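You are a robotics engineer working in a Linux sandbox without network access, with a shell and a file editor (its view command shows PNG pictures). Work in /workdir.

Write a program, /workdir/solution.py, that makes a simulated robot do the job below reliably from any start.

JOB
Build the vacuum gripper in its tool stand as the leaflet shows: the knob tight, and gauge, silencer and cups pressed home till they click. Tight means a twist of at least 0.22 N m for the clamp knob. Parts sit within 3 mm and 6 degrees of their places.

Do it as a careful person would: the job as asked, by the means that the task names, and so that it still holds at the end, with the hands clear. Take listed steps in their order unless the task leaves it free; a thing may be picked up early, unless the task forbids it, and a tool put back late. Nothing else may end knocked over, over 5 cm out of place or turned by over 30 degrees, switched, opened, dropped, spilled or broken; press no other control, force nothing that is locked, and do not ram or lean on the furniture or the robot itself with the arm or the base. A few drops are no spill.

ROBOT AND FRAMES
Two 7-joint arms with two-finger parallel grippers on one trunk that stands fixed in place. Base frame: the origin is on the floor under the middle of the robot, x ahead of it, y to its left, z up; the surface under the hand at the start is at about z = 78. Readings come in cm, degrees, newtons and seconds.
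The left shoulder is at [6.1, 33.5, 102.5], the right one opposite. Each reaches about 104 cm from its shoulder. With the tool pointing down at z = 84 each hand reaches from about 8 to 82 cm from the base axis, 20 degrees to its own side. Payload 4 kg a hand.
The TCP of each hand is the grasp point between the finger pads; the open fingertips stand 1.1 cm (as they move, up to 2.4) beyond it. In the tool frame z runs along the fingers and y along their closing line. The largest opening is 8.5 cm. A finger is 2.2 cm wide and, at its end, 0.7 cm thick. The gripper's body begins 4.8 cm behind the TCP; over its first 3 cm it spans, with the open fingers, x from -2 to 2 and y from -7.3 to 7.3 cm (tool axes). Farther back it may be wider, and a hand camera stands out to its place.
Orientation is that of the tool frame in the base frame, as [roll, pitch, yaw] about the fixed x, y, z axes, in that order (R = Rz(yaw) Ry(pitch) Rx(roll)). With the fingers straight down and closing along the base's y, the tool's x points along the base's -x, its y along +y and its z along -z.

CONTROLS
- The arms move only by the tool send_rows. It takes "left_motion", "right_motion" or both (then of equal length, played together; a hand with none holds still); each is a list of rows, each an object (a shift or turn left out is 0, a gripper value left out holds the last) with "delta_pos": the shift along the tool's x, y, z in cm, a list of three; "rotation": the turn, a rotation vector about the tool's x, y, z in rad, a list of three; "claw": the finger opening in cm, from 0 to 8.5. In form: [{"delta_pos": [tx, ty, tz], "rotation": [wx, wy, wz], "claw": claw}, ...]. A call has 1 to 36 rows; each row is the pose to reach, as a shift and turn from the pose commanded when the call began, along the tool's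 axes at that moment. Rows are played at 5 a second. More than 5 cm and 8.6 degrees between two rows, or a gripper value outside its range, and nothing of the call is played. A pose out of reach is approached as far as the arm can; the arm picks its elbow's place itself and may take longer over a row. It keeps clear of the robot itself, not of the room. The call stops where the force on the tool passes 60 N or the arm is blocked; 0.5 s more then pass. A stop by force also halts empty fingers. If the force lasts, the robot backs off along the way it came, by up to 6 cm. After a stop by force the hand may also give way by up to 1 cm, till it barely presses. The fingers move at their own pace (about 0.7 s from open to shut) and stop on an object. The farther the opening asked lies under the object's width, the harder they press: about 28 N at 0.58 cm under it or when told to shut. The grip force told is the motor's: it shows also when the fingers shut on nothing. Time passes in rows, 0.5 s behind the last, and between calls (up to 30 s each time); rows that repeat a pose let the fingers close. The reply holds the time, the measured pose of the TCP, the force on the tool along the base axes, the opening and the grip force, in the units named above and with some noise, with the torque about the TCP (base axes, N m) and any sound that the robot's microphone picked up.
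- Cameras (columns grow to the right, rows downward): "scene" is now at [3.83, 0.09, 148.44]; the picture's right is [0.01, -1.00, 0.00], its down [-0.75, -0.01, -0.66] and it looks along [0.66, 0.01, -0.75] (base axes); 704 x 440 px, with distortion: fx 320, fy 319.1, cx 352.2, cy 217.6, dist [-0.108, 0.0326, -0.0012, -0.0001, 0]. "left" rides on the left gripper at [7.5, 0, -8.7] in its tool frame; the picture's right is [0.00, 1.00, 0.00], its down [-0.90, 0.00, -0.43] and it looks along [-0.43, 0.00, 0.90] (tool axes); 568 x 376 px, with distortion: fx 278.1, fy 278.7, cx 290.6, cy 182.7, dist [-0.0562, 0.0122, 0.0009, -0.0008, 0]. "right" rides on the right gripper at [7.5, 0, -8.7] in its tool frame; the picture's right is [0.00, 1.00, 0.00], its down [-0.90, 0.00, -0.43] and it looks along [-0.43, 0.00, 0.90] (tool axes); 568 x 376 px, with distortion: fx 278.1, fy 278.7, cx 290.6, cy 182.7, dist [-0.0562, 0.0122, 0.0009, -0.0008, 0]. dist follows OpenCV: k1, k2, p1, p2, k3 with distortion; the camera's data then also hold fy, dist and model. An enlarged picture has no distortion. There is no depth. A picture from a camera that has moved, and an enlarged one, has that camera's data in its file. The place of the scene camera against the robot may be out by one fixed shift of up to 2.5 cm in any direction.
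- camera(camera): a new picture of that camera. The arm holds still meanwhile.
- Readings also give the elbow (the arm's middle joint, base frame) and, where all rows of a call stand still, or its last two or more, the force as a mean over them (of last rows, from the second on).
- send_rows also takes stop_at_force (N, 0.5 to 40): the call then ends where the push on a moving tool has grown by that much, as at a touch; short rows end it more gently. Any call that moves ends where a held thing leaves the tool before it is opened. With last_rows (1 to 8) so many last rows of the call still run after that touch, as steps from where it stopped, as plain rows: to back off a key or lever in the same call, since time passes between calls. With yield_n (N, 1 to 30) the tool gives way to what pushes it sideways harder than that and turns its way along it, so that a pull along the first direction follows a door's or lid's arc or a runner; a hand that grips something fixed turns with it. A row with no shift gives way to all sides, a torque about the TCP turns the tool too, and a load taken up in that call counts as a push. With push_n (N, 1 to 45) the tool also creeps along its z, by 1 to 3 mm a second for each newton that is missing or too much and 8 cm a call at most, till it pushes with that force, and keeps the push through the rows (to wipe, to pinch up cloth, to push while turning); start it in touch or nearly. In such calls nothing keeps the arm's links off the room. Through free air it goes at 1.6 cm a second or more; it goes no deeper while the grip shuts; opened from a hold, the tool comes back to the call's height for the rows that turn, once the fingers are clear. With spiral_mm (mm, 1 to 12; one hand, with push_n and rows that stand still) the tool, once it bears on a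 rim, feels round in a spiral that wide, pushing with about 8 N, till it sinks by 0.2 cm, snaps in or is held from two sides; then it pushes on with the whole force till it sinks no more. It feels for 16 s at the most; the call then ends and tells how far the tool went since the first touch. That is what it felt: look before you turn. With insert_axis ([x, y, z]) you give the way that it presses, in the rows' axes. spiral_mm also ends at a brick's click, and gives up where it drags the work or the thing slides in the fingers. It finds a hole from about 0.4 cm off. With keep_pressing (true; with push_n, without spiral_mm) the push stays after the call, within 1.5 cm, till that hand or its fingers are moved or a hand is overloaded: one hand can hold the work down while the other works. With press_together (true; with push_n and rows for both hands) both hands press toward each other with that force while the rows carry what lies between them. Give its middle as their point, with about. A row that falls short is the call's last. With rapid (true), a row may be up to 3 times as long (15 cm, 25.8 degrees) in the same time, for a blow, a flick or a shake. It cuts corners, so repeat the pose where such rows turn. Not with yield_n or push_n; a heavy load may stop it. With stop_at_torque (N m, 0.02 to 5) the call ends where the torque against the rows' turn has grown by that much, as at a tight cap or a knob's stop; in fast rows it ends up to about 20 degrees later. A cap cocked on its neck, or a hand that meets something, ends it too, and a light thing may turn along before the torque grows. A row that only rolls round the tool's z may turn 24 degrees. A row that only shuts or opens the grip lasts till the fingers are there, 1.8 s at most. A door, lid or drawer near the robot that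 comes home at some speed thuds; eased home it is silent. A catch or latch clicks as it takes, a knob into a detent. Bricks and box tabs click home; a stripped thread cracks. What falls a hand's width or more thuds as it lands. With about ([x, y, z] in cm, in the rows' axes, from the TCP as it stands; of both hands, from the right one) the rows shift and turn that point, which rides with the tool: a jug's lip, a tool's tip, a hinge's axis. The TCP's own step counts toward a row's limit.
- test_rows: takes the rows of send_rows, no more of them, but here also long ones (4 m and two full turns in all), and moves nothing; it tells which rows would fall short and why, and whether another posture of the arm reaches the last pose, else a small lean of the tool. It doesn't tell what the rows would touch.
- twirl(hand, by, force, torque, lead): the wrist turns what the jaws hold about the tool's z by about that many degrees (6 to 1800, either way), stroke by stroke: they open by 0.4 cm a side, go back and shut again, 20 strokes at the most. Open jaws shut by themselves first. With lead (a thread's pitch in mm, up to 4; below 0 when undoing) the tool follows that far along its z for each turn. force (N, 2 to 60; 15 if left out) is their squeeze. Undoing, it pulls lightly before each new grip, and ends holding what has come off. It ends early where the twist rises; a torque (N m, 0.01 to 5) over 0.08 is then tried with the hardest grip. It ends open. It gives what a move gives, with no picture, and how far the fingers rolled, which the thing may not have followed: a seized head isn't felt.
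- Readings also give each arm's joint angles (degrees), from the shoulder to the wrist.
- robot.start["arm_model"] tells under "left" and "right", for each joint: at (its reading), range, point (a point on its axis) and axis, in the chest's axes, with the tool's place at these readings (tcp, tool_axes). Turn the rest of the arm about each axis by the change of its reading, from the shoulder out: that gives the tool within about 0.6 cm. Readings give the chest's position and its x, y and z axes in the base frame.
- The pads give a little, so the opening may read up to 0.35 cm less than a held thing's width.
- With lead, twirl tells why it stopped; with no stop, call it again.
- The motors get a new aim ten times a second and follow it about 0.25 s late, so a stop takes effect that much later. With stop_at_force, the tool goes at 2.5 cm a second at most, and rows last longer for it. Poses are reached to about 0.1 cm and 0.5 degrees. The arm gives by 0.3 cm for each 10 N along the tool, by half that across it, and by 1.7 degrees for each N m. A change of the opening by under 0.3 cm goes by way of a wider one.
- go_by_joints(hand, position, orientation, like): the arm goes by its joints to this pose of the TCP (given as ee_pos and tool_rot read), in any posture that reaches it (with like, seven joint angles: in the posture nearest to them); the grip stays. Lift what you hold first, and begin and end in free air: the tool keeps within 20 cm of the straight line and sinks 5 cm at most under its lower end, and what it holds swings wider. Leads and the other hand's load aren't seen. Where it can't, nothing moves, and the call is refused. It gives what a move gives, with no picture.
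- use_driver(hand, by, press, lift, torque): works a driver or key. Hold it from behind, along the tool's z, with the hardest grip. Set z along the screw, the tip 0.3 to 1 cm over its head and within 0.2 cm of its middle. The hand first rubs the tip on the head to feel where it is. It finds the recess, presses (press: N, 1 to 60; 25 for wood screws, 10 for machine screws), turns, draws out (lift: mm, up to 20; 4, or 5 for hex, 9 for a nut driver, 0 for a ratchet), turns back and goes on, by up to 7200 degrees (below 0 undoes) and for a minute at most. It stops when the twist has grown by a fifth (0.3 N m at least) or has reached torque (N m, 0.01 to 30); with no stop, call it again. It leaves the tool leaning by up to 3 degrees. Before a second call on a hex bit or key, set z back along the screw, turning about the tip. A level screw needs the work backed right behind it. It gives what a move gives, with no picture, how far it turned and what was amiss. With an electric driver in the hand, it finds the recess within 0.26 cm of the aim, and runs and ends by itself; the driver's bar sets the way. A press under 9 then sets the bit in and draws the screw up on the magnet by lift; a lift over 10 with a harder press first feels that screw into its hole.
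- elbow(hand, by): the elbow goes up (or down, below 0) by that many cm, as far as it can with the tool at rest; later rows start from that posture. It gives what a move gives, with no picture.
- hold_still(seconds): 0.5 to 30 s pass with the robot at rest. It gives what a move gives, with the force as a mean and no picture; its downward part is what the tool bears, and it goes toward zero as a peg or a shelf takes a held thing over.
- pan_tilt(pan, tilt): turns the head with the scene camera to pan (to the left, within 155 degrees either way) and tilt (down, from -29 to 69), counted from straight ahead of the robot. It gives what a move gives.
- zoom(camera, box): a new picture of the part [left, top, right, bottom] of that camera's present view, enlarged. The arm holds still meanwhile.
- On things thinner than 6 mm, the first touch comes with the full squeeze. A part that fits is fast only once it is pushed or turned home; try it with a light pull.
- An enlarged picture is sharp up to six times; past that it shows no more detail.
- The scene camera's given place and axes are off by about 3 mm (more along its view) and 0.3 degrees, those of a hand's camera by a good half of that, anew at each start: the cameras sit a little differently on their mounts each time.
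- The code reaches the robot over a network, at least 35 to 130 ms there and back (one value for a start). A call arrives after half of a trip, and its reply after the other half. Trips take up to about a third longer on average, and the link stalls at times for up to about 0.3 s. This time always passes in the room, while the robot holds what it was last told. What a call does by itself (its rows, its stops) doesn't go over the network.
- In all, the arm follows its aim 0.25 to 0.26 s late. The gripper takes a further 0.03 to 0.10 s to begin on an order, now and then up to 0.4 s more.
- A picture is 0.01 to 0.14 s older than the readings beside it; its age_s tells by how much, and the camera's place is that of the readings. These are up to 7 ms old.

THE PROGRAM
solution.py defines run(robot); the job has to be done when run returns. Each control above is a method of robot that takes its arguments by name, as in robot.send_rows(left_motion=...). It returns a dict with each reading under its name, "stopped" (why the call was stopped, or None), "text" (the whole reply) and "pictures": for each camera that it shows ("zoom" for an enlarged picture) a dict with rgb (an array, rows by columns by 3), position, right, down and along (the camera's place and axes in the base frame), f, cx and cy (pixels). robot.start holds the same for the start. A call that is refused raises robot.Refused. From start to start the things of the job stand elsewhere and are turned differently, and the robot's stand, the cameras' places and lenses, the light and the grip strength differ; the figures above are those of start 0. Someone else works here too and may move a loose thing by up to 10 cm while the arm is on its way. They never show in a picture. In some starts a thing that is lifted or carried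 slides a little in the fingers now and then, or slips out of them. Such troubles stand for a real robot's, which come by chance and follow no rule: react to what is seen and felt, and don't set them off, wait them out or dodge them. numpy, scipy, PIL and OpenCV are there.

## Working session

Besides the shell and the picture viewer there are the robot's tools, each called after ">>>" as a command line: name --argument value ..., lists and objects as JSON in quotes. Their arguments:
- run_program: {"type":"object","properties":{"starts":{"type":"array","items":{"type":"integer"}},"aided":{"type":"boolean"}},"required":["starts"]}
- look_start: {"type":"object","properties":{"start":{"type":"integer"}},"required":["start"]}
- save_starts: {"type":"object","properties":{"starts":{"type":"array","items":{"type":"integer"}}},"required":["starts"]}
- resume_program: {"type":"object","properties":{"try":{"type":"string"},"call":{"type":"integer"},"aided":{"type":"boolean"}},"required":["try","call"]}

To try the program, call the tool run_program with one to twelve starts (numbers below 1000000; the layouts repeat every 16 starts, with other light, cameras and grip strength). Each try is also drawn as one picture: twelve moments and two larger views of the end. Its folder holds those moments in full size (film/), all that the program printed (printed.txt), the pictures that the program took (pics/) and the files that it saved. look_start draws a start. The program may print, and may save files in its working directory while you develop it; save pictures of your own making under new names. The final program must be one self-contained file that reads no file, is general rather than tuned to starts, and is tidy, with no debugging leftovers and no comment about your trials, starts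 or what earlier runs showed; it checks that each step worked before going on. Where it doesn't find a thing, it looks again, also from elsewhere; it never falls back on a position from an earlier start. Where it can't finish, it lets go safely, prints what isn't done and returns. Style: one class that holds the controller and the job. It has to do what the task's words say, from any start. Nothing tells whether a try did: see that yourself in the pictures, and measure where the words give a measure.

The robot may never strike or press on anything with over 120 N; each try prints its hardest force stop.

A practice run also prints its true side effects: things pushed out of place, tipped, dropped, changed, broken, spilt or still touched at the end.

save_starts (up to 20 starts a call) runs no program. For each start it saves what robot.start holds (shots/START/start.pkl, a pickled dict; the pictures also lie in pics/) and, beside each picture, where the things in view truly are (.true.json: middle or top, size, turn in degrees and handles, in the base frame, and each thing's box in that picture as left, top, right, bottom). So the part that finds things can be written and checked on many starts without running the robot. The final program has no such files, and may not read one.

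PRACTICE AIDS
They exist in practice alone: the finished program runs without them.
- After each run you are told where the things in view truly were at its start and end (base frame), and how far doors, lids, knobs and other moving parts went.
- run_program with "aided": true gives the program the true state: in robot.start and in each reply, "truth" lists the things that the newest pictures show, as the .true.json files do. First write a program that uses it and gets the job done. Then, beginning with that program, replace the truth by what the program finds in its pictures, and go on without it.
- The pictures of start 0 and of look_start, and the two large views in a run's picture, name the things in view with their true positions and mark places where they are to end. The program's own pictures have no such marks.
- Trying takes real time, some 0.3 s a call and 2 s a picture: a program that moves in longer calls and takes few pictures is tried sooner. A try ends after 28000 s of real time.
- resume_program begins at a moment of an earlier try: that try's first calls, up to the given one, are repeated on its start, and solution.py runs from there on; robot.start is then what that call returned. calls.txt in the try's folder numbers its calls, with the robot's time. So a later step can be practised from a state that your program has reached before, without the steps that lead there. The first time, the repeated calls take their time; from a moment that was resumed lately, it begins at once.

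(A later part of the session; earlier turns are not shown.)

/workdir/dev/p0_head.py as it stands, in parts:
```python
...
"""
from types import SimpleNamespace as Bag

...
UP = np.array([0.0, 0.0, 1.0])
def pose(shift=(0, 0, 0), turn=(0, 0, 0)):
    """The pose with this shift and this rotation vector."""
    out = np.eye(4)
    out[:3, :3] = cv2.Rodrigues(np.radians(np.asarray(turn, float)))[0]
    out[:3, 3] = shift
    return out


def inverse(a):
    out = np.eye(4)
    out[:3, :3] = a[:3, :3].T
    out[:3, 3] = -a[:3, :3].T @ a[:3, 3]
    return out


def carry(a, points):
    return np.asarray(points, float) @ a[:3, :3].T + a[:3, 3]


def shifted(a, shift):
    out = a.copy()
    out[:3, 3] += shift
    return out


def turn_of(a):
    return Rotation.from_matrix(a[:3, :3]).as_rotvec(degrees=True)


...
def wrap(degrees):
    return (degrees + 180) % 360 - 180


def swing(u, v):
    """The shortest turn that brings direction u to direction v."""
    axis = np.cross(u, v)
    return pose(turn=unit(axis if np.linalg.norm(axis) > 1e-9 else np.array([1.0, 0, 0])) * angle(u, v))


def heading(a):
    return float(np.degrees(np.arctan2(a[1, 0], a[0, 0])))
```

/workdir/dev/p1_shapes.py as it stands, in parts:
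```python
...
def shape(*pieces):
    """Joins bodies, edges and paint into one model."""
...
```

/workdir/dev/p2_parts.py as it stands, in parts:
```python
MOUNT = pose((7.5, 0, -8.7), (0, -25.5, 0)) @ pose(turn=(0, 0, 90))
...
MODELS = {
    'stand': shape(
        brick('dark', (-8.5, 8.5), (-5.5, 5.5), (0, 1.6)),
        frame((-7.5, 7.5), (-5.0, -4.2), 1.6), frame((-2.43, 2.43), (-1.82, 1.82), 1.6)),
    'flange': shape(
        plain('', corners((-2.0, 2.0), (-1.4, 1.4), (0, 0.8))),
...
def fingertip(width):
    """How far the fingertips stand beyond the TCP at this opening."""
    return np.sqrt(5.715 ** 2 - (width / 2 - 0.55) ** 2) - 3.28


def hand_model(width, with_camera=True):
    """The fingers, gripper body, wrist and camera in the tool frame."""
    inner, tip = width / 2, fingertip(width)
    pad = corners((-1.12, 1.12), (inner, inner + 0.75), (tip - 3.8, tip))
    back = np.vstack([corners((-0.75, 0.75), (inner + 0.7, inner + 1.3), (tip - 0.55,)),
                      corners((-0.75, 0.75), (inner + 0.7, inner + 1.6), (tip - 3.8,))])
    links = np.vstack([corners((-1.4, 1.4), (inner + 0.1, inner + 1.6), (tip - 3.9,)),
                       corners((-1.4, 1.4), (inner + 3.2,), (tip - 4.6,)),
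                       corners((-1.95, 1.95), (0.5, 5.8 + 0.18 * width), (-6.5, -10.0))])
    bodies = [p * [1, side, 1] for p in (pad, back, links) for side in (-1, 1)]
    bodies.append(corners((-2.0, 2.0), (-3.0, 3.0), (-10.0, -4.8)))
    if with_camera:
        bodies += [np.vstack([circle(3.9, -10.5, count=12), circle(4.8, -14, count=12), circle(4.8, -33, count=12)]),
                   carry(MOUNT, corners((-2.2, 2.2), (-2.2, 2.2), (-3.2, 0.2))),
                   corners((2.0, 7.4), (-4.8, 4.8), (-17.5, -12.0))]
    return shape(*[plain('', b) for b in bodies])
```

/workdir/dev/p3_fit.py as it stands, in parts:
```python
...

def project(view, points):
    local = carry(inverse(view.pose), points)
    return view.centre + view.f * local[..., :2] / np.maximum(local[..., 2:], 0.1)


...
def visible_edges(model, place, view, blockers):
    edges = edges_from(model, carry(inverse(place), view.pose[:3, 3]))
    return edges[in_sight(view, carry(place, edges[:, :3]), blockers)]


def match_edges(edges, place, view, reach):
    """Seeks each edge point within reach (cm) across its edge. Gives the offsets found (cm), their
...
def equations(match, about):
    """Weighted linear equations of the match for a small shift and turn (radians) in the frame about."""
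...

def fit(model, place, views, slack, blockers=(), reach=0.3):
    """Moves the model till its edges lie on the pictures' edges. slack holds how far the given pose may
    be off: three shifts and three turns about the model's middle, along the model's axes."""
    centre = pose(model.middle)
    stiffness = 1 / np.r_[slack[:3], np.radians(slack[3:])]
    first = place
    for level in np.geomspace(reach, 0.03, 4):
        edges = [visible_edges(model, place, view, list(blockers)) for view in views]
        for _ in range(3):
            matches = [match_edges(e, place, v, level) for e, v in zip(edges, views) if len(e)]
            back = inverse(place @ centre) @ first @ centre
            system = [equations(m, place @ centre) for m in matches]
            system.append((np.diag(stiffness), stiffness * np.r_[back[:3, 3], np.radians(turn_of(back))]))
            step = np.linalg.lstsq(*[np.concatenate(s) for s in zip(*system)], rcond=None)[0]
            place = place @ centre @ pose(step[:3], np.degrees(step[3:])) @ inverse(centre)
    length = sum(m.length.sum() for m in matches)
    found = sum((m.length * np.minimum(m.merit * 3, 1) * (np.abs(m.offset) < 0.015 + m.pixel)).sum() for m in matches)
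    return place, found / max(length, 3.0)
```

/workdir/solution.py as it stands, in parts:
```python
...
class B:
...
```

>>> run_program --starts '[10]' --aided true

```text
start 10: the program ran to its end; ended at 54 s after 32 calls; force stops 0; side effects: none; picture: runs/006_start10/film.png
truly, at the start (base frame, cm): tool stand middle [69.0, 6.4, 78.8], turned 98.0 degrees; tool flange middle [47.9, 15.2, 81.4], turned 43.0 degrees; ejector block middle [58.8, 36.1, 79.9], turned -90.0 degrees; black cross arm middle [73.3, 31.5, 80.5], turned -90.0 degrees; orange cross arm middle [66.6, 31.5, 80.5], turned -90.0 degrees; spacer sleeve middle [76.3, -26.3, 79.3], turned 150.0 degrees; spacer sleeve middle [51.3, -12.4, 78.9], turned 134.0 degrees; spacer sleeve middle [60.6, -34.6, 79.3], turned -149.0 degrees; spacer sleeve middle [52.9, -29.1, 78.9], turned -47.0 degrees; clamp knob middle [57.7, 0.1, 78.9], turned 33.0 degrees; vacuum gauge middle [68.5, -24.5, 80.4], turned 119.0 degrees; bronze silencer middle [62.8, -16.6, 80.5], turned -26.0 degrees; suction cup middle [64.9, -6.9, 79.3], turned -41.0 degrees; suction cup middle [54.9, -7.3, 79.3], turned -169.0 degrees; suction cup middle [73.0, -15.3, 79.7], turned 42.0 degrees; suction cup middle [61.1, -27.3, 79.7], turned -168.0 degrees
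truly, at the end (base frame, cm): tool stand middle [69.0, 6.4, 78.8], turned 98.0 degrees; tool flange middle [47.9, 15.2, 81.4], turned 43.0 degrees; ejector block middle [58.8, 36.1, 79.9], turned -90.0 degrees; black cross arm middle [73.3, 31.5, 80.5], turned -90.0 degrees; orange cross arm middle [66.6, 31.5, 80.5], turned -90.0 degrees; spacer sleeve middle [76.3, -26.3, 79.3], turned 150.0 degrees; spacer sleeve middle [51.3, -12.4, 78.9], turned 134.0 degrees; spacer sleeve middle [60.6, -34.6, 79.3], turned -149.0 degrees; spacer sleeve middle [52.9, -29.1, 78.9], turned -47.0 degrees; clamp knob middle [57.7, 0.1, 78.9], turned 33.0 degrees; vacuum gauge middle [68.5, -24.5, 80.4], turned 119.0 degrees; bronze silencer middle [62.8, -16.6, 80.5], turned -26.0 degrees; suction cup middle [64.9, -6.9, 79.3], turned -41.0 degrees; suction cup middle [54.9, -7.3, 79.3], turned -169.0 degrees; suction cup middle [73.0, -15.3, 79.7], turned 42.0 degrees; suction cup middle [61.1, -27.3, 79.7], turned -168.0 degrees
0.0, 0.1, -120.1] [-0.7, 0.7, -1.5] None None -18.1
z+4 19.7 [40.23, 15.28, 84.03] [179.7, 0.1, -120.1] [0.2, -0.2, 0.1] None None -15.2
touch 22.1 [40.26, 15.36, 80.41] [179.8, 0.1, -120.1] [0.6, 0.3, 2.2] None stopped in row 9 (left hand): the force on the tool changed by as much as was asked; the commanded pose now lies on the row's line, as far along as the tool got -13.6
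clock: 22.1
left_ee_pos: [40.26, 15.36, 80.41]
left_tool_rot: [179.8, 0.1, -120.1]
left_contact_force: [0.6, 0.3, 2.2]
left_moment: [0.0, 0.03, -0.01]
left_width: 0.0
left_gripper_force: 34.9
left_joint angles: [17.3, 33.0, -13.6, 116.3, 13.9, 32.4, 79.5]
left_elbow: [28.04, 26.94, 137.82]
right_ee_
zero 23.3 [40.28, 15.37, 80.41] [179.9, 0.1, -120.1] [-0.8, -0.3, 0.3] [-0.02, 0.02, 0.24] None -13.5
up1 24.1 [40.17, 15.37, 81.41] [179.9, 0.1, -120.1] [0.5, -0.2, -0.1] None None -14.2
touch slow 27.2 [40.27, 15.34, 80.39] [179.9, 0.1, -120.1] [-1.7, 0.8, -0.1] None stopped in row 12 (left hand): the force on the tool changed by as much as was asked; the commanded pose now lies on the row's line, as far along as the tool got -13.7
zero 28.4 [40.27, 15.34, 80.39] [179.9, 0.1, -120.1] [-0.2, 0.6, -0.3] [0.28, 0.08, 0.22] None -13.7
push15 30.6 [40.27, 15.34, 80.38] [179.9, 0.1, -120.1] [-3.0, 1.8, 14.1] [-2.9, 1.83, 14.21] None -13.7
clock: 30.6
left_ee_pos: [40.27, 15.34, 80.38]
left_tool_rot: [179.9, 0.1, -120.1]
left_contact_force: [-3.0, 1.8, 14.1]
left_mean force: [-2.9, 1.83, 14.21]
left_moment: [0.02, 0.08, 0.0]
left_width:
zero 31.8 [40.27, 15.34, 80.38] [179.9, 0.1, -120.1] [-2.1, 1.1, 13.6] [-2.76, 1.87, 14.25] None -13.7
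up1 32.6 [40.27, 15.38, 80.8] [179.8, 0.1, -120.1] [0.0, 0.1, -0.2] None None -14.0
push15 from air 34.8 [40.29, 15.34, 80.39] [-179.9, 0.1, -120.0] [-1.6, 1.9, 14.2] [-1.3, 2.11, 13.46] None -13.8
up1 35.6 [40.3, 15.34, 80.79] [179.8, 0.1, -120.1] [-0.7, 0.4, 0.0] None None -14.2
spiral 53.0 [40.38, 15.34, 80.37] [179.7, 0.1, -121.1] [-2.0, 2.3, 7.4] [-0.31, -0.12, 7.91] None -15.6
clock: 53.0
left_ee_pos: [40.38, 15.34, 80.37]
left_tool_rot: [179.7, 0.1, -121.1]
left_contact_force: [-2.0, 2.3, 7.4]
left_mean force: [-0.31, -0.12, 7.91]
left_moment: [-0.01, 0.06, -0.01]
left_width: 0.0
left_gripper_force: 34.7
left_joint angles: [15.9, 33.4, -15.6, 115.9, 15.9, 33.0, 78.6]
left_elbow: [28.21, 27.32, 137.75]
right_ee_pos: [49.87, -21.55, 102.9]
right_tool_rot: [-180.0, 0.0, 1
up1 53.8 [40.48, 15.27, 81.09] [-180.0, -0.3, -120.1] [0.6, 1.0, 0.3] None None -16.1
```

```bash
cd /workdir; cat runs/006*/printed.txt | grep -v '^left_\|^right_\|^clock'
```

```text
move left [40 15 88] err [-0.12 -0.16  0.05] [ 0.14  0.04 -0.1 ] None dt 1.6 F [0.0, 0.0, -0.1] w 0.0 34.3
zero 3.6 [39.88, 14.85, 88.06] [179.9, 0.1, -120.1] [1.4, -0.2, 0.0] [-0.14, -0.23, 0.39] None -17.2
zero 4.4 [39.88, 14.85, 88.06] [179.9, 0.1, -120.1] [-0.5, 0.3, 0.4] [-0.09, 0.1, -0.03] None -17.2
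zero 5.2 [39.88, 14.85, 88.06] [179.9, 0.1, -120.1] [-0.7, 0.1, 0.2] [-0.29, 0.01, 0.18] None -17.2
hold 6.8 [39.88, 14.85, 88.06] [179.9, 0.1, -120.1] [1.1, 0.7, -0.1] [-0.15, 0.01, -0.04] None -17.2
x.05 7.6 [39.88, 14.85, 88.06] [179.9, 0.1, -120.1] [0.5, -0.4, -0.6] None None -17.2
x.05 8.4 [39.88, 14.85, 88.06] [179.9, 0.1, -120.1] [-1.3, -0.5, 0.2] None None -17.2
x.05 9.3 [39.84, 14.77, 88.0] [179.8, 0.1, -120.1] [-0.1, -0.6, -0.6] None None -17.2
x.05 10.1 [39.86, 14.78, 88.04] [179.9, 0.1, -120.1] [-1.1, 0.2, 0.1] None None -17.2
x-.2 11.1 [39.98, 14.91, 88.02] [179.9, 0.1, -120.1] [-0.4, -0.7, -0.3] None None -17.2
x-.2 12.1 [40.05, 15.11, 88.02] [179.9, 0.1, -120.1] [-0.2, 0.3, -0.3] None None -17.2
x-.2 13.1 [40.22, 15.34, 88.01] [179.9, 0.1, -120.1] [-0.2, 0.8, -0.6] None None -17.2
z+1 13.9 [40.15, 15.3, 86.99] [179.8, 0.1, -120.1] [0.0, -0.4, -0.5] None None -16.8
z+1 14.7 [40.17, 15.41, 85.97] [179.8, 0.1, -120.1] [-0.1, 0.8, -0.2] None None -16.5
z+1 15.5 [40.16, 15.36, 84.93] [179.8, 0.1, -120.1] [-0.3, -0.1, 0.3] None None -16.1
z+1 16.4 [40.21, 15.34, 83.98] [179.8, 0.1, -120.1] [0.8, -0.3, 0.1] None None -15.8
z-4 17.2 [40.13, 15.25, 87.96] [180.0, 0.1, -120.1] [0.0, 0.7, -0.7] None None -17.6
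z+4 18.1 [40.08, 15.42, 83.85] [179.8, 0.1, -120.1] [-0.6, -0.4, 0.3] None None -16.1
z-4 18.9 [40.21, 15.39, 87.95] [180.0, 0.1, -120.1] [-0.7, 0.7, -1.5] None None -18.1
z+4 19.7 [40.23, 15.28, 84.03] [179.7, 0.1, -120.1] [0.2, -0.2, 0.1] None None -15.2
touch 22.1 [40.26, 15.36, 80.41] [179.8, 0.1, -120.1] [0.6, 0.3, 2.2] None stopped in row 9 (left hand): the force on the tool changed by as much as was asked; the commanded pose now lies on the row's line, as far along as the tool got -13.6
zero 23.3 [40.28, 15.37, 80.41] [179.9, 0.1, -120.1] [-0.8, -0.3, 0.3] [-0.02, 0.02, 0.24] None -13.5
up1 24.1 [40.17, 15.37, 81.41] [179.9, 0.1, -120.1] [0.5, -0.2, -0.1] None None -14.2
touch slow 27.2 [40.27, 15.34, 80.39] [179.9, 0.1, -120.1] [-1.7, 0.8, -0.1] None stopped in row 12 (left hand): the force on the tool changed by as much as was asked; the commanded pose now lies on the row's line, as far along as the tool got -13.7
zero 28.4 [40.27, 15.34, 80.39] [179.9, 0.1, -120.1] [-0.2, 0.6, -0.3] [0.28, 0.08, 0.22] None -13.7
push15 30.6 [40.27, 15.34, 80.38] [179.9, 0.1, -120.1] [-3.0, 1.8, 14.1] [-2.9, 1.83, 14.21] None -13.7
zero 31.8 [40.27, 15.34, 80.38] [179.9, 0.1, -120.1] [-2.1, 1.1, 13.6] [-2.76, 1.87, 14.25] None -13.7
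up1 32.6 [40.27, 15.38, 80.8] [179.8, 0.1, -120.1] [0.0, 0.1, -0.2] None None -14.0
push15 from air 34.8 [40.29, 15.34, 80.39] [-179.9, 0.1, -120.0] [-1.6, 1.9, 14.2] [-1.3, 2.11, 13.46] None -13.8
up1 35.6 [40.3, 15.34, 80.79] [179.8, 0.1, -120.1] [-0.7, 0.4, 0.0] None None -14.2
spiral 53.0 [40.38, 15.34, 80.37] [179.7, 0.1, -121.1] [-2.0, 2.3, 7.4] [-0.31, -0.12, 7.91] None -15.6
up1 53.8 [40.48, 15.27, 81.09] [-180.0, -0.3, -120.1] [0.6, 1.0, 0.3] None None -16.1
```

```bash
cd /workdir/dev
cat > p5_arm.py <<'EOF'
# ----------------------------------------------------------------------------------------- robot

DOWN = np.diag([-1.0, 1.0, -1.0, 1.0])
SIDE = {'left': 1, 'right': -1}
UPPER_ARM, FOREARM, WRIST = 42.1, 31.5, 31.0


def hand_pose(at, yaw, lean=(0, 0, 0)):
    """A tool pose from its place, its yaw when pointing down (0: camera toward the robot) and its lean."""
    return pose(at, lean) @ pose(turn=(0, 0, yaw)) @ DOWN


def hand_terms(tool):
    """The reverse of hand_pose, as one vector: place, yaw, lean."""
    lean = swing(-UP, tool[:3, 2])
    return np.r_[tool[:3, 3], heading(inverse(lean) @ tool @ DOWN), turn_of(lean)]


def between(a, b, step=4.5, turn=8.0, spin=0):
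    """Poses from a (left out) to b; spin adds so many whole turns of the wrist."""
    start, change = hand_terms(a), hand_terms(b) - hand_terms(a)
    change[3] = wrap(change[3]) + 360 * spin
    count = int(max(np.linalg.norm(change[:3]) / step, np.hypot(change[3], np.linalg.norm(change[4:])) / turn)) + 1
    return [hand_pose(t[:3], t[3], t[4:]) for t in start + np.outer(np.arange(1, count + 1) / count, change)]


def row(origin, goal):
    step = inverse(origin) @ goal
    return {'delta_pos': step[:3, 3].tolist(), 'rotation': np.radians(turn_of(step)).tolist()}


class GripperBuilder:
    """Drives the two arms through the job."""

    def __init__(self, robot):
        self.robot = robot
        self.state = robot.start
        self.hands = {}
        for name in SIDE:
            shoulder = np.add(self.state['chest position'], self.state['arm_model'][name]['point'][1])
            self.hands[name] = Bag(name=name, shoulder=shoulder, mount=MOUNT, calibrated=False, samples=1,
                                   width=8.5, load=None, grip=None)
            self.hands[name].aim = self.tool(self.hands[name])
        self.floor = 78.0
        self.things = []
        self.clutter = np.zeros((0, 3))
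        self.heard = ''

    # ---- readings and moves

    def ask(self, control, **arguments):
        reply = getattr(self.robot, control)(**arguments)
        if 'clock' in reply and 'left_ee_pos' in reply:
            self.state = reply
        return reply

    def reading(self, hand, name):
        return np.array(self.state[f'{hand.name}_{name}'], float)

    def tool(self, hand):
        turn = Rotation.from_euler('xyz', self.reading(hand, 'tool_rot'), degrees=True)
        return pose(self.reading(hand, 'ee_pos'), turn.as_rotvec(degrees=True))

    def resync(self, hand):
        """Estimates the commanded pose from the measured one and from how far the arm gives."""
        tool = self.tool(hand)
        force = self.reading(hand, 'contact_force') @ tool[:3, :3]
        give = -force * [0.015, 0.015, 0.038] if np.linalg.norm(force) > 3 else np.zeros(3)
        hand.aim, hand.samples = tool @ pose(give), 0

    def play(self, hand, poses, width=None, **options):
        """Sends the poses as rows. Gives the reason if the call was stopped."""
        poses = list(poses)
        while poses:
            rows = [row(hand.aim, p) for p in poses[:36]]
            count = next((i for i, r in enumerate(rows) if np.linalg.norm(r['rotation']) > 2.9), len(rows))
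            if width is not None:
                hand.width = float(np.clip(width, 0, 8.5))
                rows[0]['claw'] = hand.width
            reply = self.ask('send_rows', **{f'{hand.name}_motion': rows[:count]}, **options)
            hand.aim, poses = poses[count - 1], poses[count:]
            error = inverse(hand.aim) @ self.tool(hand)
            astray = np.linalg.norm(error[:3, 3]) > 0.5 or np.linalg.norm(turn_of(error)) > 1.5
            if reply['stopped'] or astray or 'push_n' in options:
                self.resync(hand)
            elif np.linalg.norm(self.reading(hand, 'contact_force')) < 3:
                hand.samples = min(hand.samples + 1, 6)
                hand.aim = hand.aim @ pose(error[:3, 3] / hand.samples, turn_of(error) / hand.samples)
            if reply['stopped']:
                return reply['stopped']
        return None

    def move(self, hand, goal, step=4.5, width=None, **options):
        return self.play(hand, between(hand.aim, goal, step) + [goal], width, **options)

    def set_fingers(self, hand, width):
        self.play(hand, [hand.aim], width)

    def can_follow(self, hand, poses):
        """Asks the robot whether the arm can pass through these poses."""
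        picks = np.unique(np.linspace(0, len(poses) - 1, min(len(poses), 30)).round().astype(int))
        try:
            reply = self.ask('test_rows', **{f'{hand.name}_motion': [row(hand.aim, poses[i]) for i in picks]})
        except self.robot.Refused:
            return False
        return 'fall short' not in reply['text']

    # ---- pictures

    def look(self, hand, at=None, radius=None, box=None):
        """An enlarged picture by the hand's camera, of a ball around a point or of a box in its view."""
        camera = self.state['pictures'].get(hand.name) or self.robot.start['pictures'][hand.name]
        size = np.array(camera['rgb'].shape[1::-1])
        tool = self.tool(hand)
        if box is None:
            local = carry(inverse(tool @ hand.mount), at)
            middle = np.array([camera['cx'], camera['cy']]) + camera['f'] * local[:2] / local[2]
            half = size / 2 * np.clip(2 * camera['f'] * radius / local[2] / size[1], 1 / 6, 1)
            middle = np.clip(middle, half, size - half)
            box = np.r_[middle - half, middle + half]
        picture = self.ask('zoom', camera=hand.name, box=[float(b) for b in box])['pictures']['zoom']
        view = view_of(picture)
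        tool[:3, :3] = view.pose[:3, :3] @ MOUNT[:3, :3].T
        view.tool, view.pose = tool, tool @ hand.mount
        view.blockers = [(hand_model(round(float(self.reading(hand, 'width')), 1), False), tool)]
        return view

EOF
python3 - <<'EOF'
s=open('p3_fit.py').read()
s=s.replace('''def project(view, points):''','''def view_of(picture):
    """A picture without distortion, with its camera and its colour gradients."""
    axes = Rotation.from_matrix(np.c_[picture['right'], picture['down'], picture['along']])
    image = cv2.GaussianBlur(picture['rgb'].astype(np.float32), (0, 0), 0.8)
    slopes = [cv2.Scharr(image, -1, 1, 0) / 32, cv2.Scharr(image, -1, 0, 1) / 32]
    return Bag(pose=pose(picture['position'], axes.as_rotvec(degrees=True)), f=picture['f'], image=image,
               centre=np.array([picture['cx'], picture['cy']]), size=np.array(image.shape[1::-1]), slopes=slopes,
               grain=1.5 * float(np.median(np.linalg.norm(slopes[0][::4, ::4], axis=2))), blockers=[])


def project(view, points):''')
s+='''def fit_mount(model, place, views, mount):
    """Fits a thing's pose and the camera's mount on the hand together, from views at several hand poses."""
    stiffness = 1 / np.r_[5, 5, 1, np.radians([0.1, 0.1, 20]), 0.15, 0.15, 0.15, np.radians([0.2, 0.2, 0.2])]
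    first = place
    for level in np.repeat(np.geomspace(0.6, 0.04, 6), 3):
        system, matches = [], []
        for view in views:
            view.pose = view.tool @ mount
            edges = visible_edges(model, place, view, [])
            if len(edges):
                matches.append(match_edges(edges, place, view, level))
                rows, offsets = equations(matches[-1], place)
                system.append((np.c_[rows, -equations(matches[-1], view.pose)[0]], offsets))
        backs = inverse(place) @ first, inverse(mount) @ MOUNT
        back = np.concatenate([np.r_[b[:3, 3], np.radians(turn_of(b))] for b in backs])
        system.append((np.diag(stiffness), stiffness * back))
        step = np.linalg.lstsq(*[np.concatenate(s) for s in zip(*system)], rcond=None)[0]
        place, mount = place @ pose(step[:3], np.degrees(step[3:6])), mount @ pose(step[6:9], np.degrees(step[9:]))
    return place, mount, [agreement([m]) for m in matches]


'''
s=s.replace('''    length = sum(m.length.sum() for m in matches)
    found = sum((m.length * np.minimum(m.merit * 3, 1) * (np.abs(m.offset) < 0.015 + m.pixel)).sum() for m in matches)
    return place, found / max(length, 3.0)
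''','''    return place, agreement(matches)
''').replace('''def fit(model, place''','''def agreement(matches):
    """The share of the edges' length that was found where the model has it."""
    found = sum((m.length * np.minimum(m.merit * 3, 1) * (np.abs(m.offset) < 0.015 + m.pixel)).sum() for m in matches)
    return found / max(sum(m.length.sum() for m in matches), 3.0)


def fit(model, place''')
open('p3_fit.py','w').write(s)
s=open('p2_parts.py').read()
s=s.replace("def hand_model","@lru_cache(maxsize=None)\ndef hand_model")
open('p2_parts.py','w').write(s)
s=open('p0_head.py').read()
s=s.replace("from types","from functools import lru_cache\nfrom types")
open('p0_head.py','w').write(s)
EOF
cat > e5.py <<'EOF'

import pickle, time
class X(GripperBuilder):
    n=0
    def ask(s,control,**a):
        r=super().ask(control,**a); X.n+=1
        s.last=r
        return r
    def show(s,h,t):
        r=s.state; extra={k:v for k,v in r.items() if not k.startswith(('left_','right_','chest','head','text','pictures','clock','truth','stopped','left joints','right joints')) }
        print(f'[{X.n}] {t}: t={r["clock"]}',s.reading(h,'ee_pos'),s.reading(h,'tool_rot'),'F',s.reading(h,'contact_force'),'M',s.reading(h,'moment'),'w',s.reading(h,'width'),s.reading(h,'gripper_force'),r['stopped'] or '',extra or '')
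    def shot(s,h,at,rad,tag):
        v=s.look(h,at,rad); s.log.append(dict(tag=tag,image=v.image.astype(np.uint8),pose=v.pose,tool=v.tool,f=v.f,centre=v.centre,w=float(s.reading(h,'width')),hand=h.name)); return v
    def hop(s,h,goal,z=97,width=None):
        a=shifted(h.aim,[0,0,max(0,z-h.aim[2,3])]); b=shifted(goal,[0,0,max(0,z-goal[2,3])])
        for spin in (0,1,-1):
            p=between(h.aim,a)+[a]+between(a,b,spin=spin)+[b]+between(b,goal)+[goal]
            if s.can_follow(h,p): return s.play(h,p,width)
        print('cannot',goal[:3,3],s.last['text']); raise SystemExit
    def calibrate(s,h,stand,yaws):
        V=[]
        for (yaw,tilt,d) in yaws:
            T=hand_pose((0,0,0),yaw)@pose(turn=(0,-tilt,0)); T[:3,3]=stand[:3,3]+[0,0,1.6]-carry(T@MOUNT,[0,0,d])
            s.hop(h,T,z=90); V.append(s.shot(h,stand[:3,3],8.5,'cal'))
        p,h.mount,sc=fit_mount(MODELS['stand'],stand,V,MOUNT)
        print('cal',h.name,h.mount[:3,3].round(3),turn_of(inverse(MOUNT)@h.mount).round(2),p[:3,3].round(3),round(heading(p),2),np.round(sc,2))
        return p
def fmt(p): return f'{p[:3,3].round(3)} yaw {heading(p):.2f} lean {p[:2,2].round(4)*57.3}'
def truth(robot):
    T={}
    for t in robot.start['truth']:
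        k=t['name'].split()[-1] if 'arm' not in t['name'] else t['name'].split()[0]
        T.setdefault(k,[]).append(pose((*t['centre'][:2],t['foot_top_z'][0]),(0,0,t['yaw'])))
    return T
WID={'flange':.8,'block':3.4,'black':2.2,'orange':2.2,'knob':3.4,'gauge':3.2,'silencer':1.8,'sleeve':1.8,'cup':3.3}
def pick(s,h,k,P,yaw,x,low):
    m=MODELS[k]; tip=fingertip(WID[k]); rnd=k in('knob','gauge','silencer','sleeve','cup')
    G=lambda P: hand_pose(carry(P,[x,0,low+tip]),yaw if rnd else heading(P)+yaw)
    s.hop(h,shifted(G(P),[0,0,6+(2 if k=='flange' else 0)]),width=WID[k]+(1.2 if k!='flange' else 2))
    v=s.shot(h,carry(P,m.middle),m.radius+0.7,k+'_pre')
    P,sc=fit(m,P,[v],[1,1,.3,.1,.1,1e-3 if rnd else 5]); print(k,'seen',fmt(P),round(sc,2))
    g=G(P)
    s.move(h,shifted(g,[0,0,2.5])); s.move(h,g,0.5,stop_at_force=6); s.show(h,'down')
    s.set_fingers(h,0); s.show(h,'shut')
    rel=inverse(s.tool(h))@P
    s.move(h,shifted(g,[0,0,3]),1.0); s.show(h,'lift')
    return rel
def inhand(s,h,k,rel,tag):
    m=MODELS[k]; rnd=k in('knob','gauge','silencer','sleeve','cup')
    v=s.shot(h,carry(s.tool(h)@rel,m.middle),m.radius+0.5,k+tag)
    q,sc=fit(m,v.tool@rel,[v],[.3,.3,.3,3,3,1e-3 if rnd else 5]); r2=inverse(v.tool)@q
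    print(k,'in hand',fmt(DOWN@rel),'->',fmt(DOWN@r2),round(sc,2)); return r2
def insert(s,h,k,rel,goal,start,force=8):
    T=goal@inverse(rel)
    s.hop(h,shifted(T,[0,0,start+1.5])); rel=inhand(s,h,k,rel,'_hover'); T=goal@inverse(rel)
    s.move(h,shifted(T,[0,0,start+0.3]),1); print('  err',(s.tool(h)[:3,3]-T[:3,3]).round(2))
    st=s.move(h,shifted(T,[0,0,-0.5]),0.3,stop_at_force=force); s.show(h,'insert'); print('  err',(s.tool(h)[:3,3]-T[:3,3]).round(2))
    if s.tool(h)[2,3]-T[2,3]>0.2 and k in ('flange','block','black','orange','sleeve'):
        s.play(h,[h.aim]*3,push_n=12,spiral_mm=3); s.show(h,'spiral'); print('  err',(s.tool(h)[:3,3]-T[:3,3]).round(2))
    return T
def release(s,h,k,goal):
    m=MODELS[k]; rnd=k in('knob','gauge','silencer','sleeve','cup')
    s.move(h,s.tool(h)); s.set_fingers(h,WID[k]+1); s.move(h,shifted(h.aim,[0,0,7]),1.5); s.show(h,'released')
    v=s.shot(h,carry(goal,m.middle),m.radius+0.7,k+'_post')
    P,sc=fit(m,goal,[v],[1,1,.3,1,1,1e-3 if rnd else 5],blockers=s.built); print(k,'placed',fmt(inverse(goal)@P),round(sc,2)); s.built.append((m,P))
    pickle.dump(dict(log=s.log,built=[p for _,p in s.built],mounts={n:x.mount for n,x in s.hands.items()}),open('state.pkl','wb'))
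    return P
def run(robot):
    np.set_printoptions(suppress=True)
    s=X(robot); s.log=[]; T=truth(robot); L,R=s.hands['left'],s.hands['right']
    s.hop(L,hand_pose((40,35,108),20))
    stand=s.calibrate(R,T['stand'][0],[(0,15,28),(-60,0,19),(-150,0,19),(-240,0,19),(-240,-15,30)])
    s.hop(R,hand_pose((40,-35,108),-40))
    stand=s.calibrate(L,T['stand'][0],[(0,15,28),(60,0,19),(150,0,19),(240,0,19),(240,-15,30)])
    s.built=[(MODELS['stand'],stand)]
    rel=pick(s,L,'flange',T['flange'][0],180,0,2.8); goal=stand@pose((0,0,0.8),(0,0,180 if wrap(heading(stand)-heading(T['flange'][0]))>90 else 0))
    insert(s,L,'flange',rel,goal,0.8); F=release(s,L,'flange',goal)
    if abs(wrap(heading(F)-heading(stand)))>90: F=F@pose(turn=(0,0,180))
    F=pose(F[:3,3],(0,0,heading(F)))
    rel=pick(s,L,'block',T['block'][0],180,0,0.5); goal=F@pose((0,0,1.4))
    insert(s,L,'block',rel,goal,5.4); B=release(s,L,'block',goal); B=pose(B[:3,3],(0,0,heading(B)))
    rel=pick(s,L,'black',T['black'][0],180,0,0.15); goal=B@pose((0,0,2.4),(0,0,45))
    insert(s,L,'black',rel,goal,3.0); K=release(s,L,'black',goal); K=pose(K[:3,3],(0,0,heading(K)))
    rel=pick(s,L,'orange',T['orange'][0],180,-2.9,0.25); goal=K@pose((0,0,0),(0,0,90))
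    insert(s,L,'orange',rel,goal,3.0); O=release(s,L,'orange',goal)
EOF
cat p0_head.py p1_shapes.py p2_parts.py p3_fit.py p5_arm.py e5.py > ../solution.py
```

```text
(no output)
```

>>> run_program --starts '[8]' --aided true

```text
start 8: the program ran to its end; ended at 179 s after 100 calls; force stops 0; side effects: none; picture: runs/007_start8/film.png
truly, at the start (base frame, cm): tool stand middle [58.9, 1.6, 78.8], turned 25.0 degrees; tool flange middle [54.8, 17.3, 81.8], turned -90.0 degrees; ejector block middle [55.1, 29.8, 79.9], turned -110.0 degrees; black cross arm middle [68.3, 26.5, 80.5], turned -90.0 degrees; orange cross arm middle [61.6, 26.5, 80.5], turned -90.0 degrees; spacer sleeve middle [62.2, -29.3, 79.3], turned -149.0 degrees; spacer sleeve middle [48.2, -10.0, 78.9], turned -51.0 degrees; spacer sleeve middle [50.6, -42.1, 79.3], turned 91.0 degrees; spacer sleeve middle [60.9, -34.3, 79.3], turned 98.0 degrees; clamp knob middle [74.5, 3.7, 79.0], turned 176.0 degrees; vacuum gauge middle [67.0, -22.4, 80.4], turned 103.0 degrees; bronze silencer middle [57.1, -29.2, 80.5], turned 103.0 degrees; suction cup middle [64.3, -12.4, 79.3], turned 128.0 degrees; suction cup middle [78.5, -20.0, 79.3], turned -42.0 degrees; suction cup middle [66.1, -34.8, 79.7], turned -127.0 degrees; suction cup middle [71.2, -29.2, 79.7], turned 101.0 degrees
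truly, at the end (base frame, cm): tool stand middle [58.9, 1.6, 78.8], turned 25.0 degrees; tool flange middle [58.9, 1.6, 82.2], turned -155.0 degrees; ejector block middle [58.9, 1.7, 81.7], turned 26.0 degrees; black cross arm middle [58.9, 1.6, 84.7], turned 72.0 degrees; orange cross arm middle [58.9, 1.6, 84.7], turned 162.0 degrees; spacer sleeve middle [62.2, -29.3, 79.3], turned -149.0 degrees; spacer sleeve middle [48.2, -10.0, 78.9], turned -51.0 degrees; spacer sleeve middle [50.6, -42.1, 79.3], turned 91.0 degrees; spacer sleeve middle [60.9, -34.3, 79.3], turned 98.0 degrees; clamp knob middle [74.5, 3.7, 79.0], turned 176.0 degrees; vacuum gauge middle [67.0, -22.4, 80.4], turned 103.0 degrees; bronze silencer middle [57.1, -29.2, 80.5], turned 103.0 degrees; suction cup middle [64.3, -12.4, 79.3], turned 128.0 degrees; suction cup middle [78.5, -20.0, 79.3], turned -42.0 degrees; suction cup middle [66.1, -34.8, 79.7], turned -127.0 degrees; suction cup middle [71.2, -29.2, 79.7], turned 101.0 degrees
 [0.7 0.  5. ] M [0.03 0.17 0.03] w 3.4 39.8  {'the left tool went since the first touch': [-0.05, 0.11, 0.0]}
  err [0.07 0.14 0.21]
[66] released: t=109.0 [58.98  1.83 89.79] [179.3  -1.   26.2] F [-0.4  0.5 -0.5] M [ 0.04  0.01 -0.01] w 4.37 0.1  
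block placed [0.082 0.121 0.181] yaw 0.77 lean [ 0.29223 -0.01146] 0.98
black seen [68.307 26.464 78.354] yaw -89.77 lean [-0.      -0.01146] 0.95
[72] down: t=117.2 [68.27 26.44 80.8 ] [180.   -0.2 -89.6] F [0.3 0.1 0.6] M [0. 0. 0.] w 3.36 0.1  
[73] shut: t=118.3 [68.27 26.44 80.83] [180.   -0.2 -89.6] F [-0.5 -0.9  0.1] M [-0.02 -0.01  0.02] w 2.21 40.4  
[74] lift: t=119.9 [68.32 26.28 83.82] [180.   -0.2 -89.6] F [ 1.2 -0.7 -1.2] M [0.01 0.02 0.02] w 2.21 39.6  
black in hand [ 0.033 -0.037 -2.476] yaw 179.83 lean [-0.21201  0.     ] -> [ 0.021 -0.006 -2.455] yaw 179.97 lean [-0.24066 -0.02292] 0.85
  err [-0.12 -0.03  3.09]
[79] insert: t=130.9 [59.02  1.73 85.04] [180.   -0.2  71.2] F [-0.2  1.   4.6] M [-0.01  0.06 -0.02] w 2.21 39.6  
  err [ 0.05 -0.03 -0.04]
[82] released: t=134.6 [58.88  1.67 92.06] [-179.9   -0.2   71.2] F [-0.4  0.1  0. ] M [-0.03 -0.03 -0.02] w 3.17 0.0  
black placed [-0.014 -0.052 -0.046] yaw 0.12 lean [ 0.05157 -0.12606] 0.81
orange seen [61.592 26.564 78.255] yaw -89.79 lean [-0.       0.00573] 0.92
[88] down: t=144.3 [61.51 29.42 80.91] [180.    0.1 -89.9] F [-0.3  0.   0.3] M [ 0.04 -0.01 -0.01] w 3.43 0.0  
[89] shut: t=145.4 [61.63 29.44 80.95] [180.    0.1 -89.9] F [0.5 1.2 0.4] M [0.   0.   0.07] w 2.2 40.3  
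[90] lift: t=146.8 [61.53 29.29 83.79] [179.9   0.1 -89.9] F [-0.1  0.5 -1.9] M [ 0.04 -0.02 -0.01] w 2.2 40.2  
orange in hand [-2.88   0.043 -2.69 ] yaw -179.89 lean [0.10887 0.     ] -> [-2.914 -0.012 -2.628] yaw 179.90 lean [0.02292 0.34953] 0.87
  err [ 0.08 -0.02  3.37]
[95] insert: t=156.2 [61.87  0.76 85.8 ] [179.6  -0.1 161.4] F [ 1.3 -0.3  0.8] M [-0.03 -0.03 -0.01] w 2.2 39.5 stopped in row 13 (left hand): the force on the tool changed by as much as was asked; the commanded pose now lies on the row's line, as far along as the tool got 
  err [ 0.11 -0.03  0.6 ]
[96] spiral: t=173.9 [61.71  0.72 85.14] [-179.5   -0.7  161.7] F [-1.   0.   6.3] M [0.05 0.06 0.03] w 2.2 40.2  {'the left tool went since the first touch': [-0.08, -0.03, -0.01]}
  err [-0.05 -0.07 -0.06]
[99] released: t=178.4 [61.69  0.87 91.77] [180.   -0.5 161.7] F [0.1 0.5 0.5] M [-0.02  0.   -0.01] w 3.29 0.0  
orange placed [ 0.058  0.134 -0.041] yaw 0.54 lean [-0.24066  0.05157] 0.89
```

```bash
cd /workdir; ls; ls dev runs; wc -l dev/*.py
```

```text
dev
mont.py
pics
runs
shots
solution.py
start0
dev:
base0.py
e1.py
e2.py
e3.py
e4.py
e5.py
p0_head.py
p1_shapes.py
p2_parts.py
p3_fit.py
p5_arm.py
t1.py
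t2.py
t3.py
t4.py
t5.py
util.py

runs:
002_start0
003_start0
004_start6
005_start6
006_start10
007_start8
   33 dev/base0.py
   15 dev/e1.py
   26 dev/e2.py
   46 dev/e3.py
   25 dev/e4.py
   85 dev/e5.py
   70 dev/p0_head.py
  127 dev/p1_shapes.py
   79 dev/p2_parts.py
  125 dev/p3_fit.py
  127 dev/p5_arm.py
   34 dev/t1.py
   51 dev/t2.py
   29 dev/t3.py
    8 dev/t4.py
   41 dev/t5.py
   25 dev/util.py
  946 total
```

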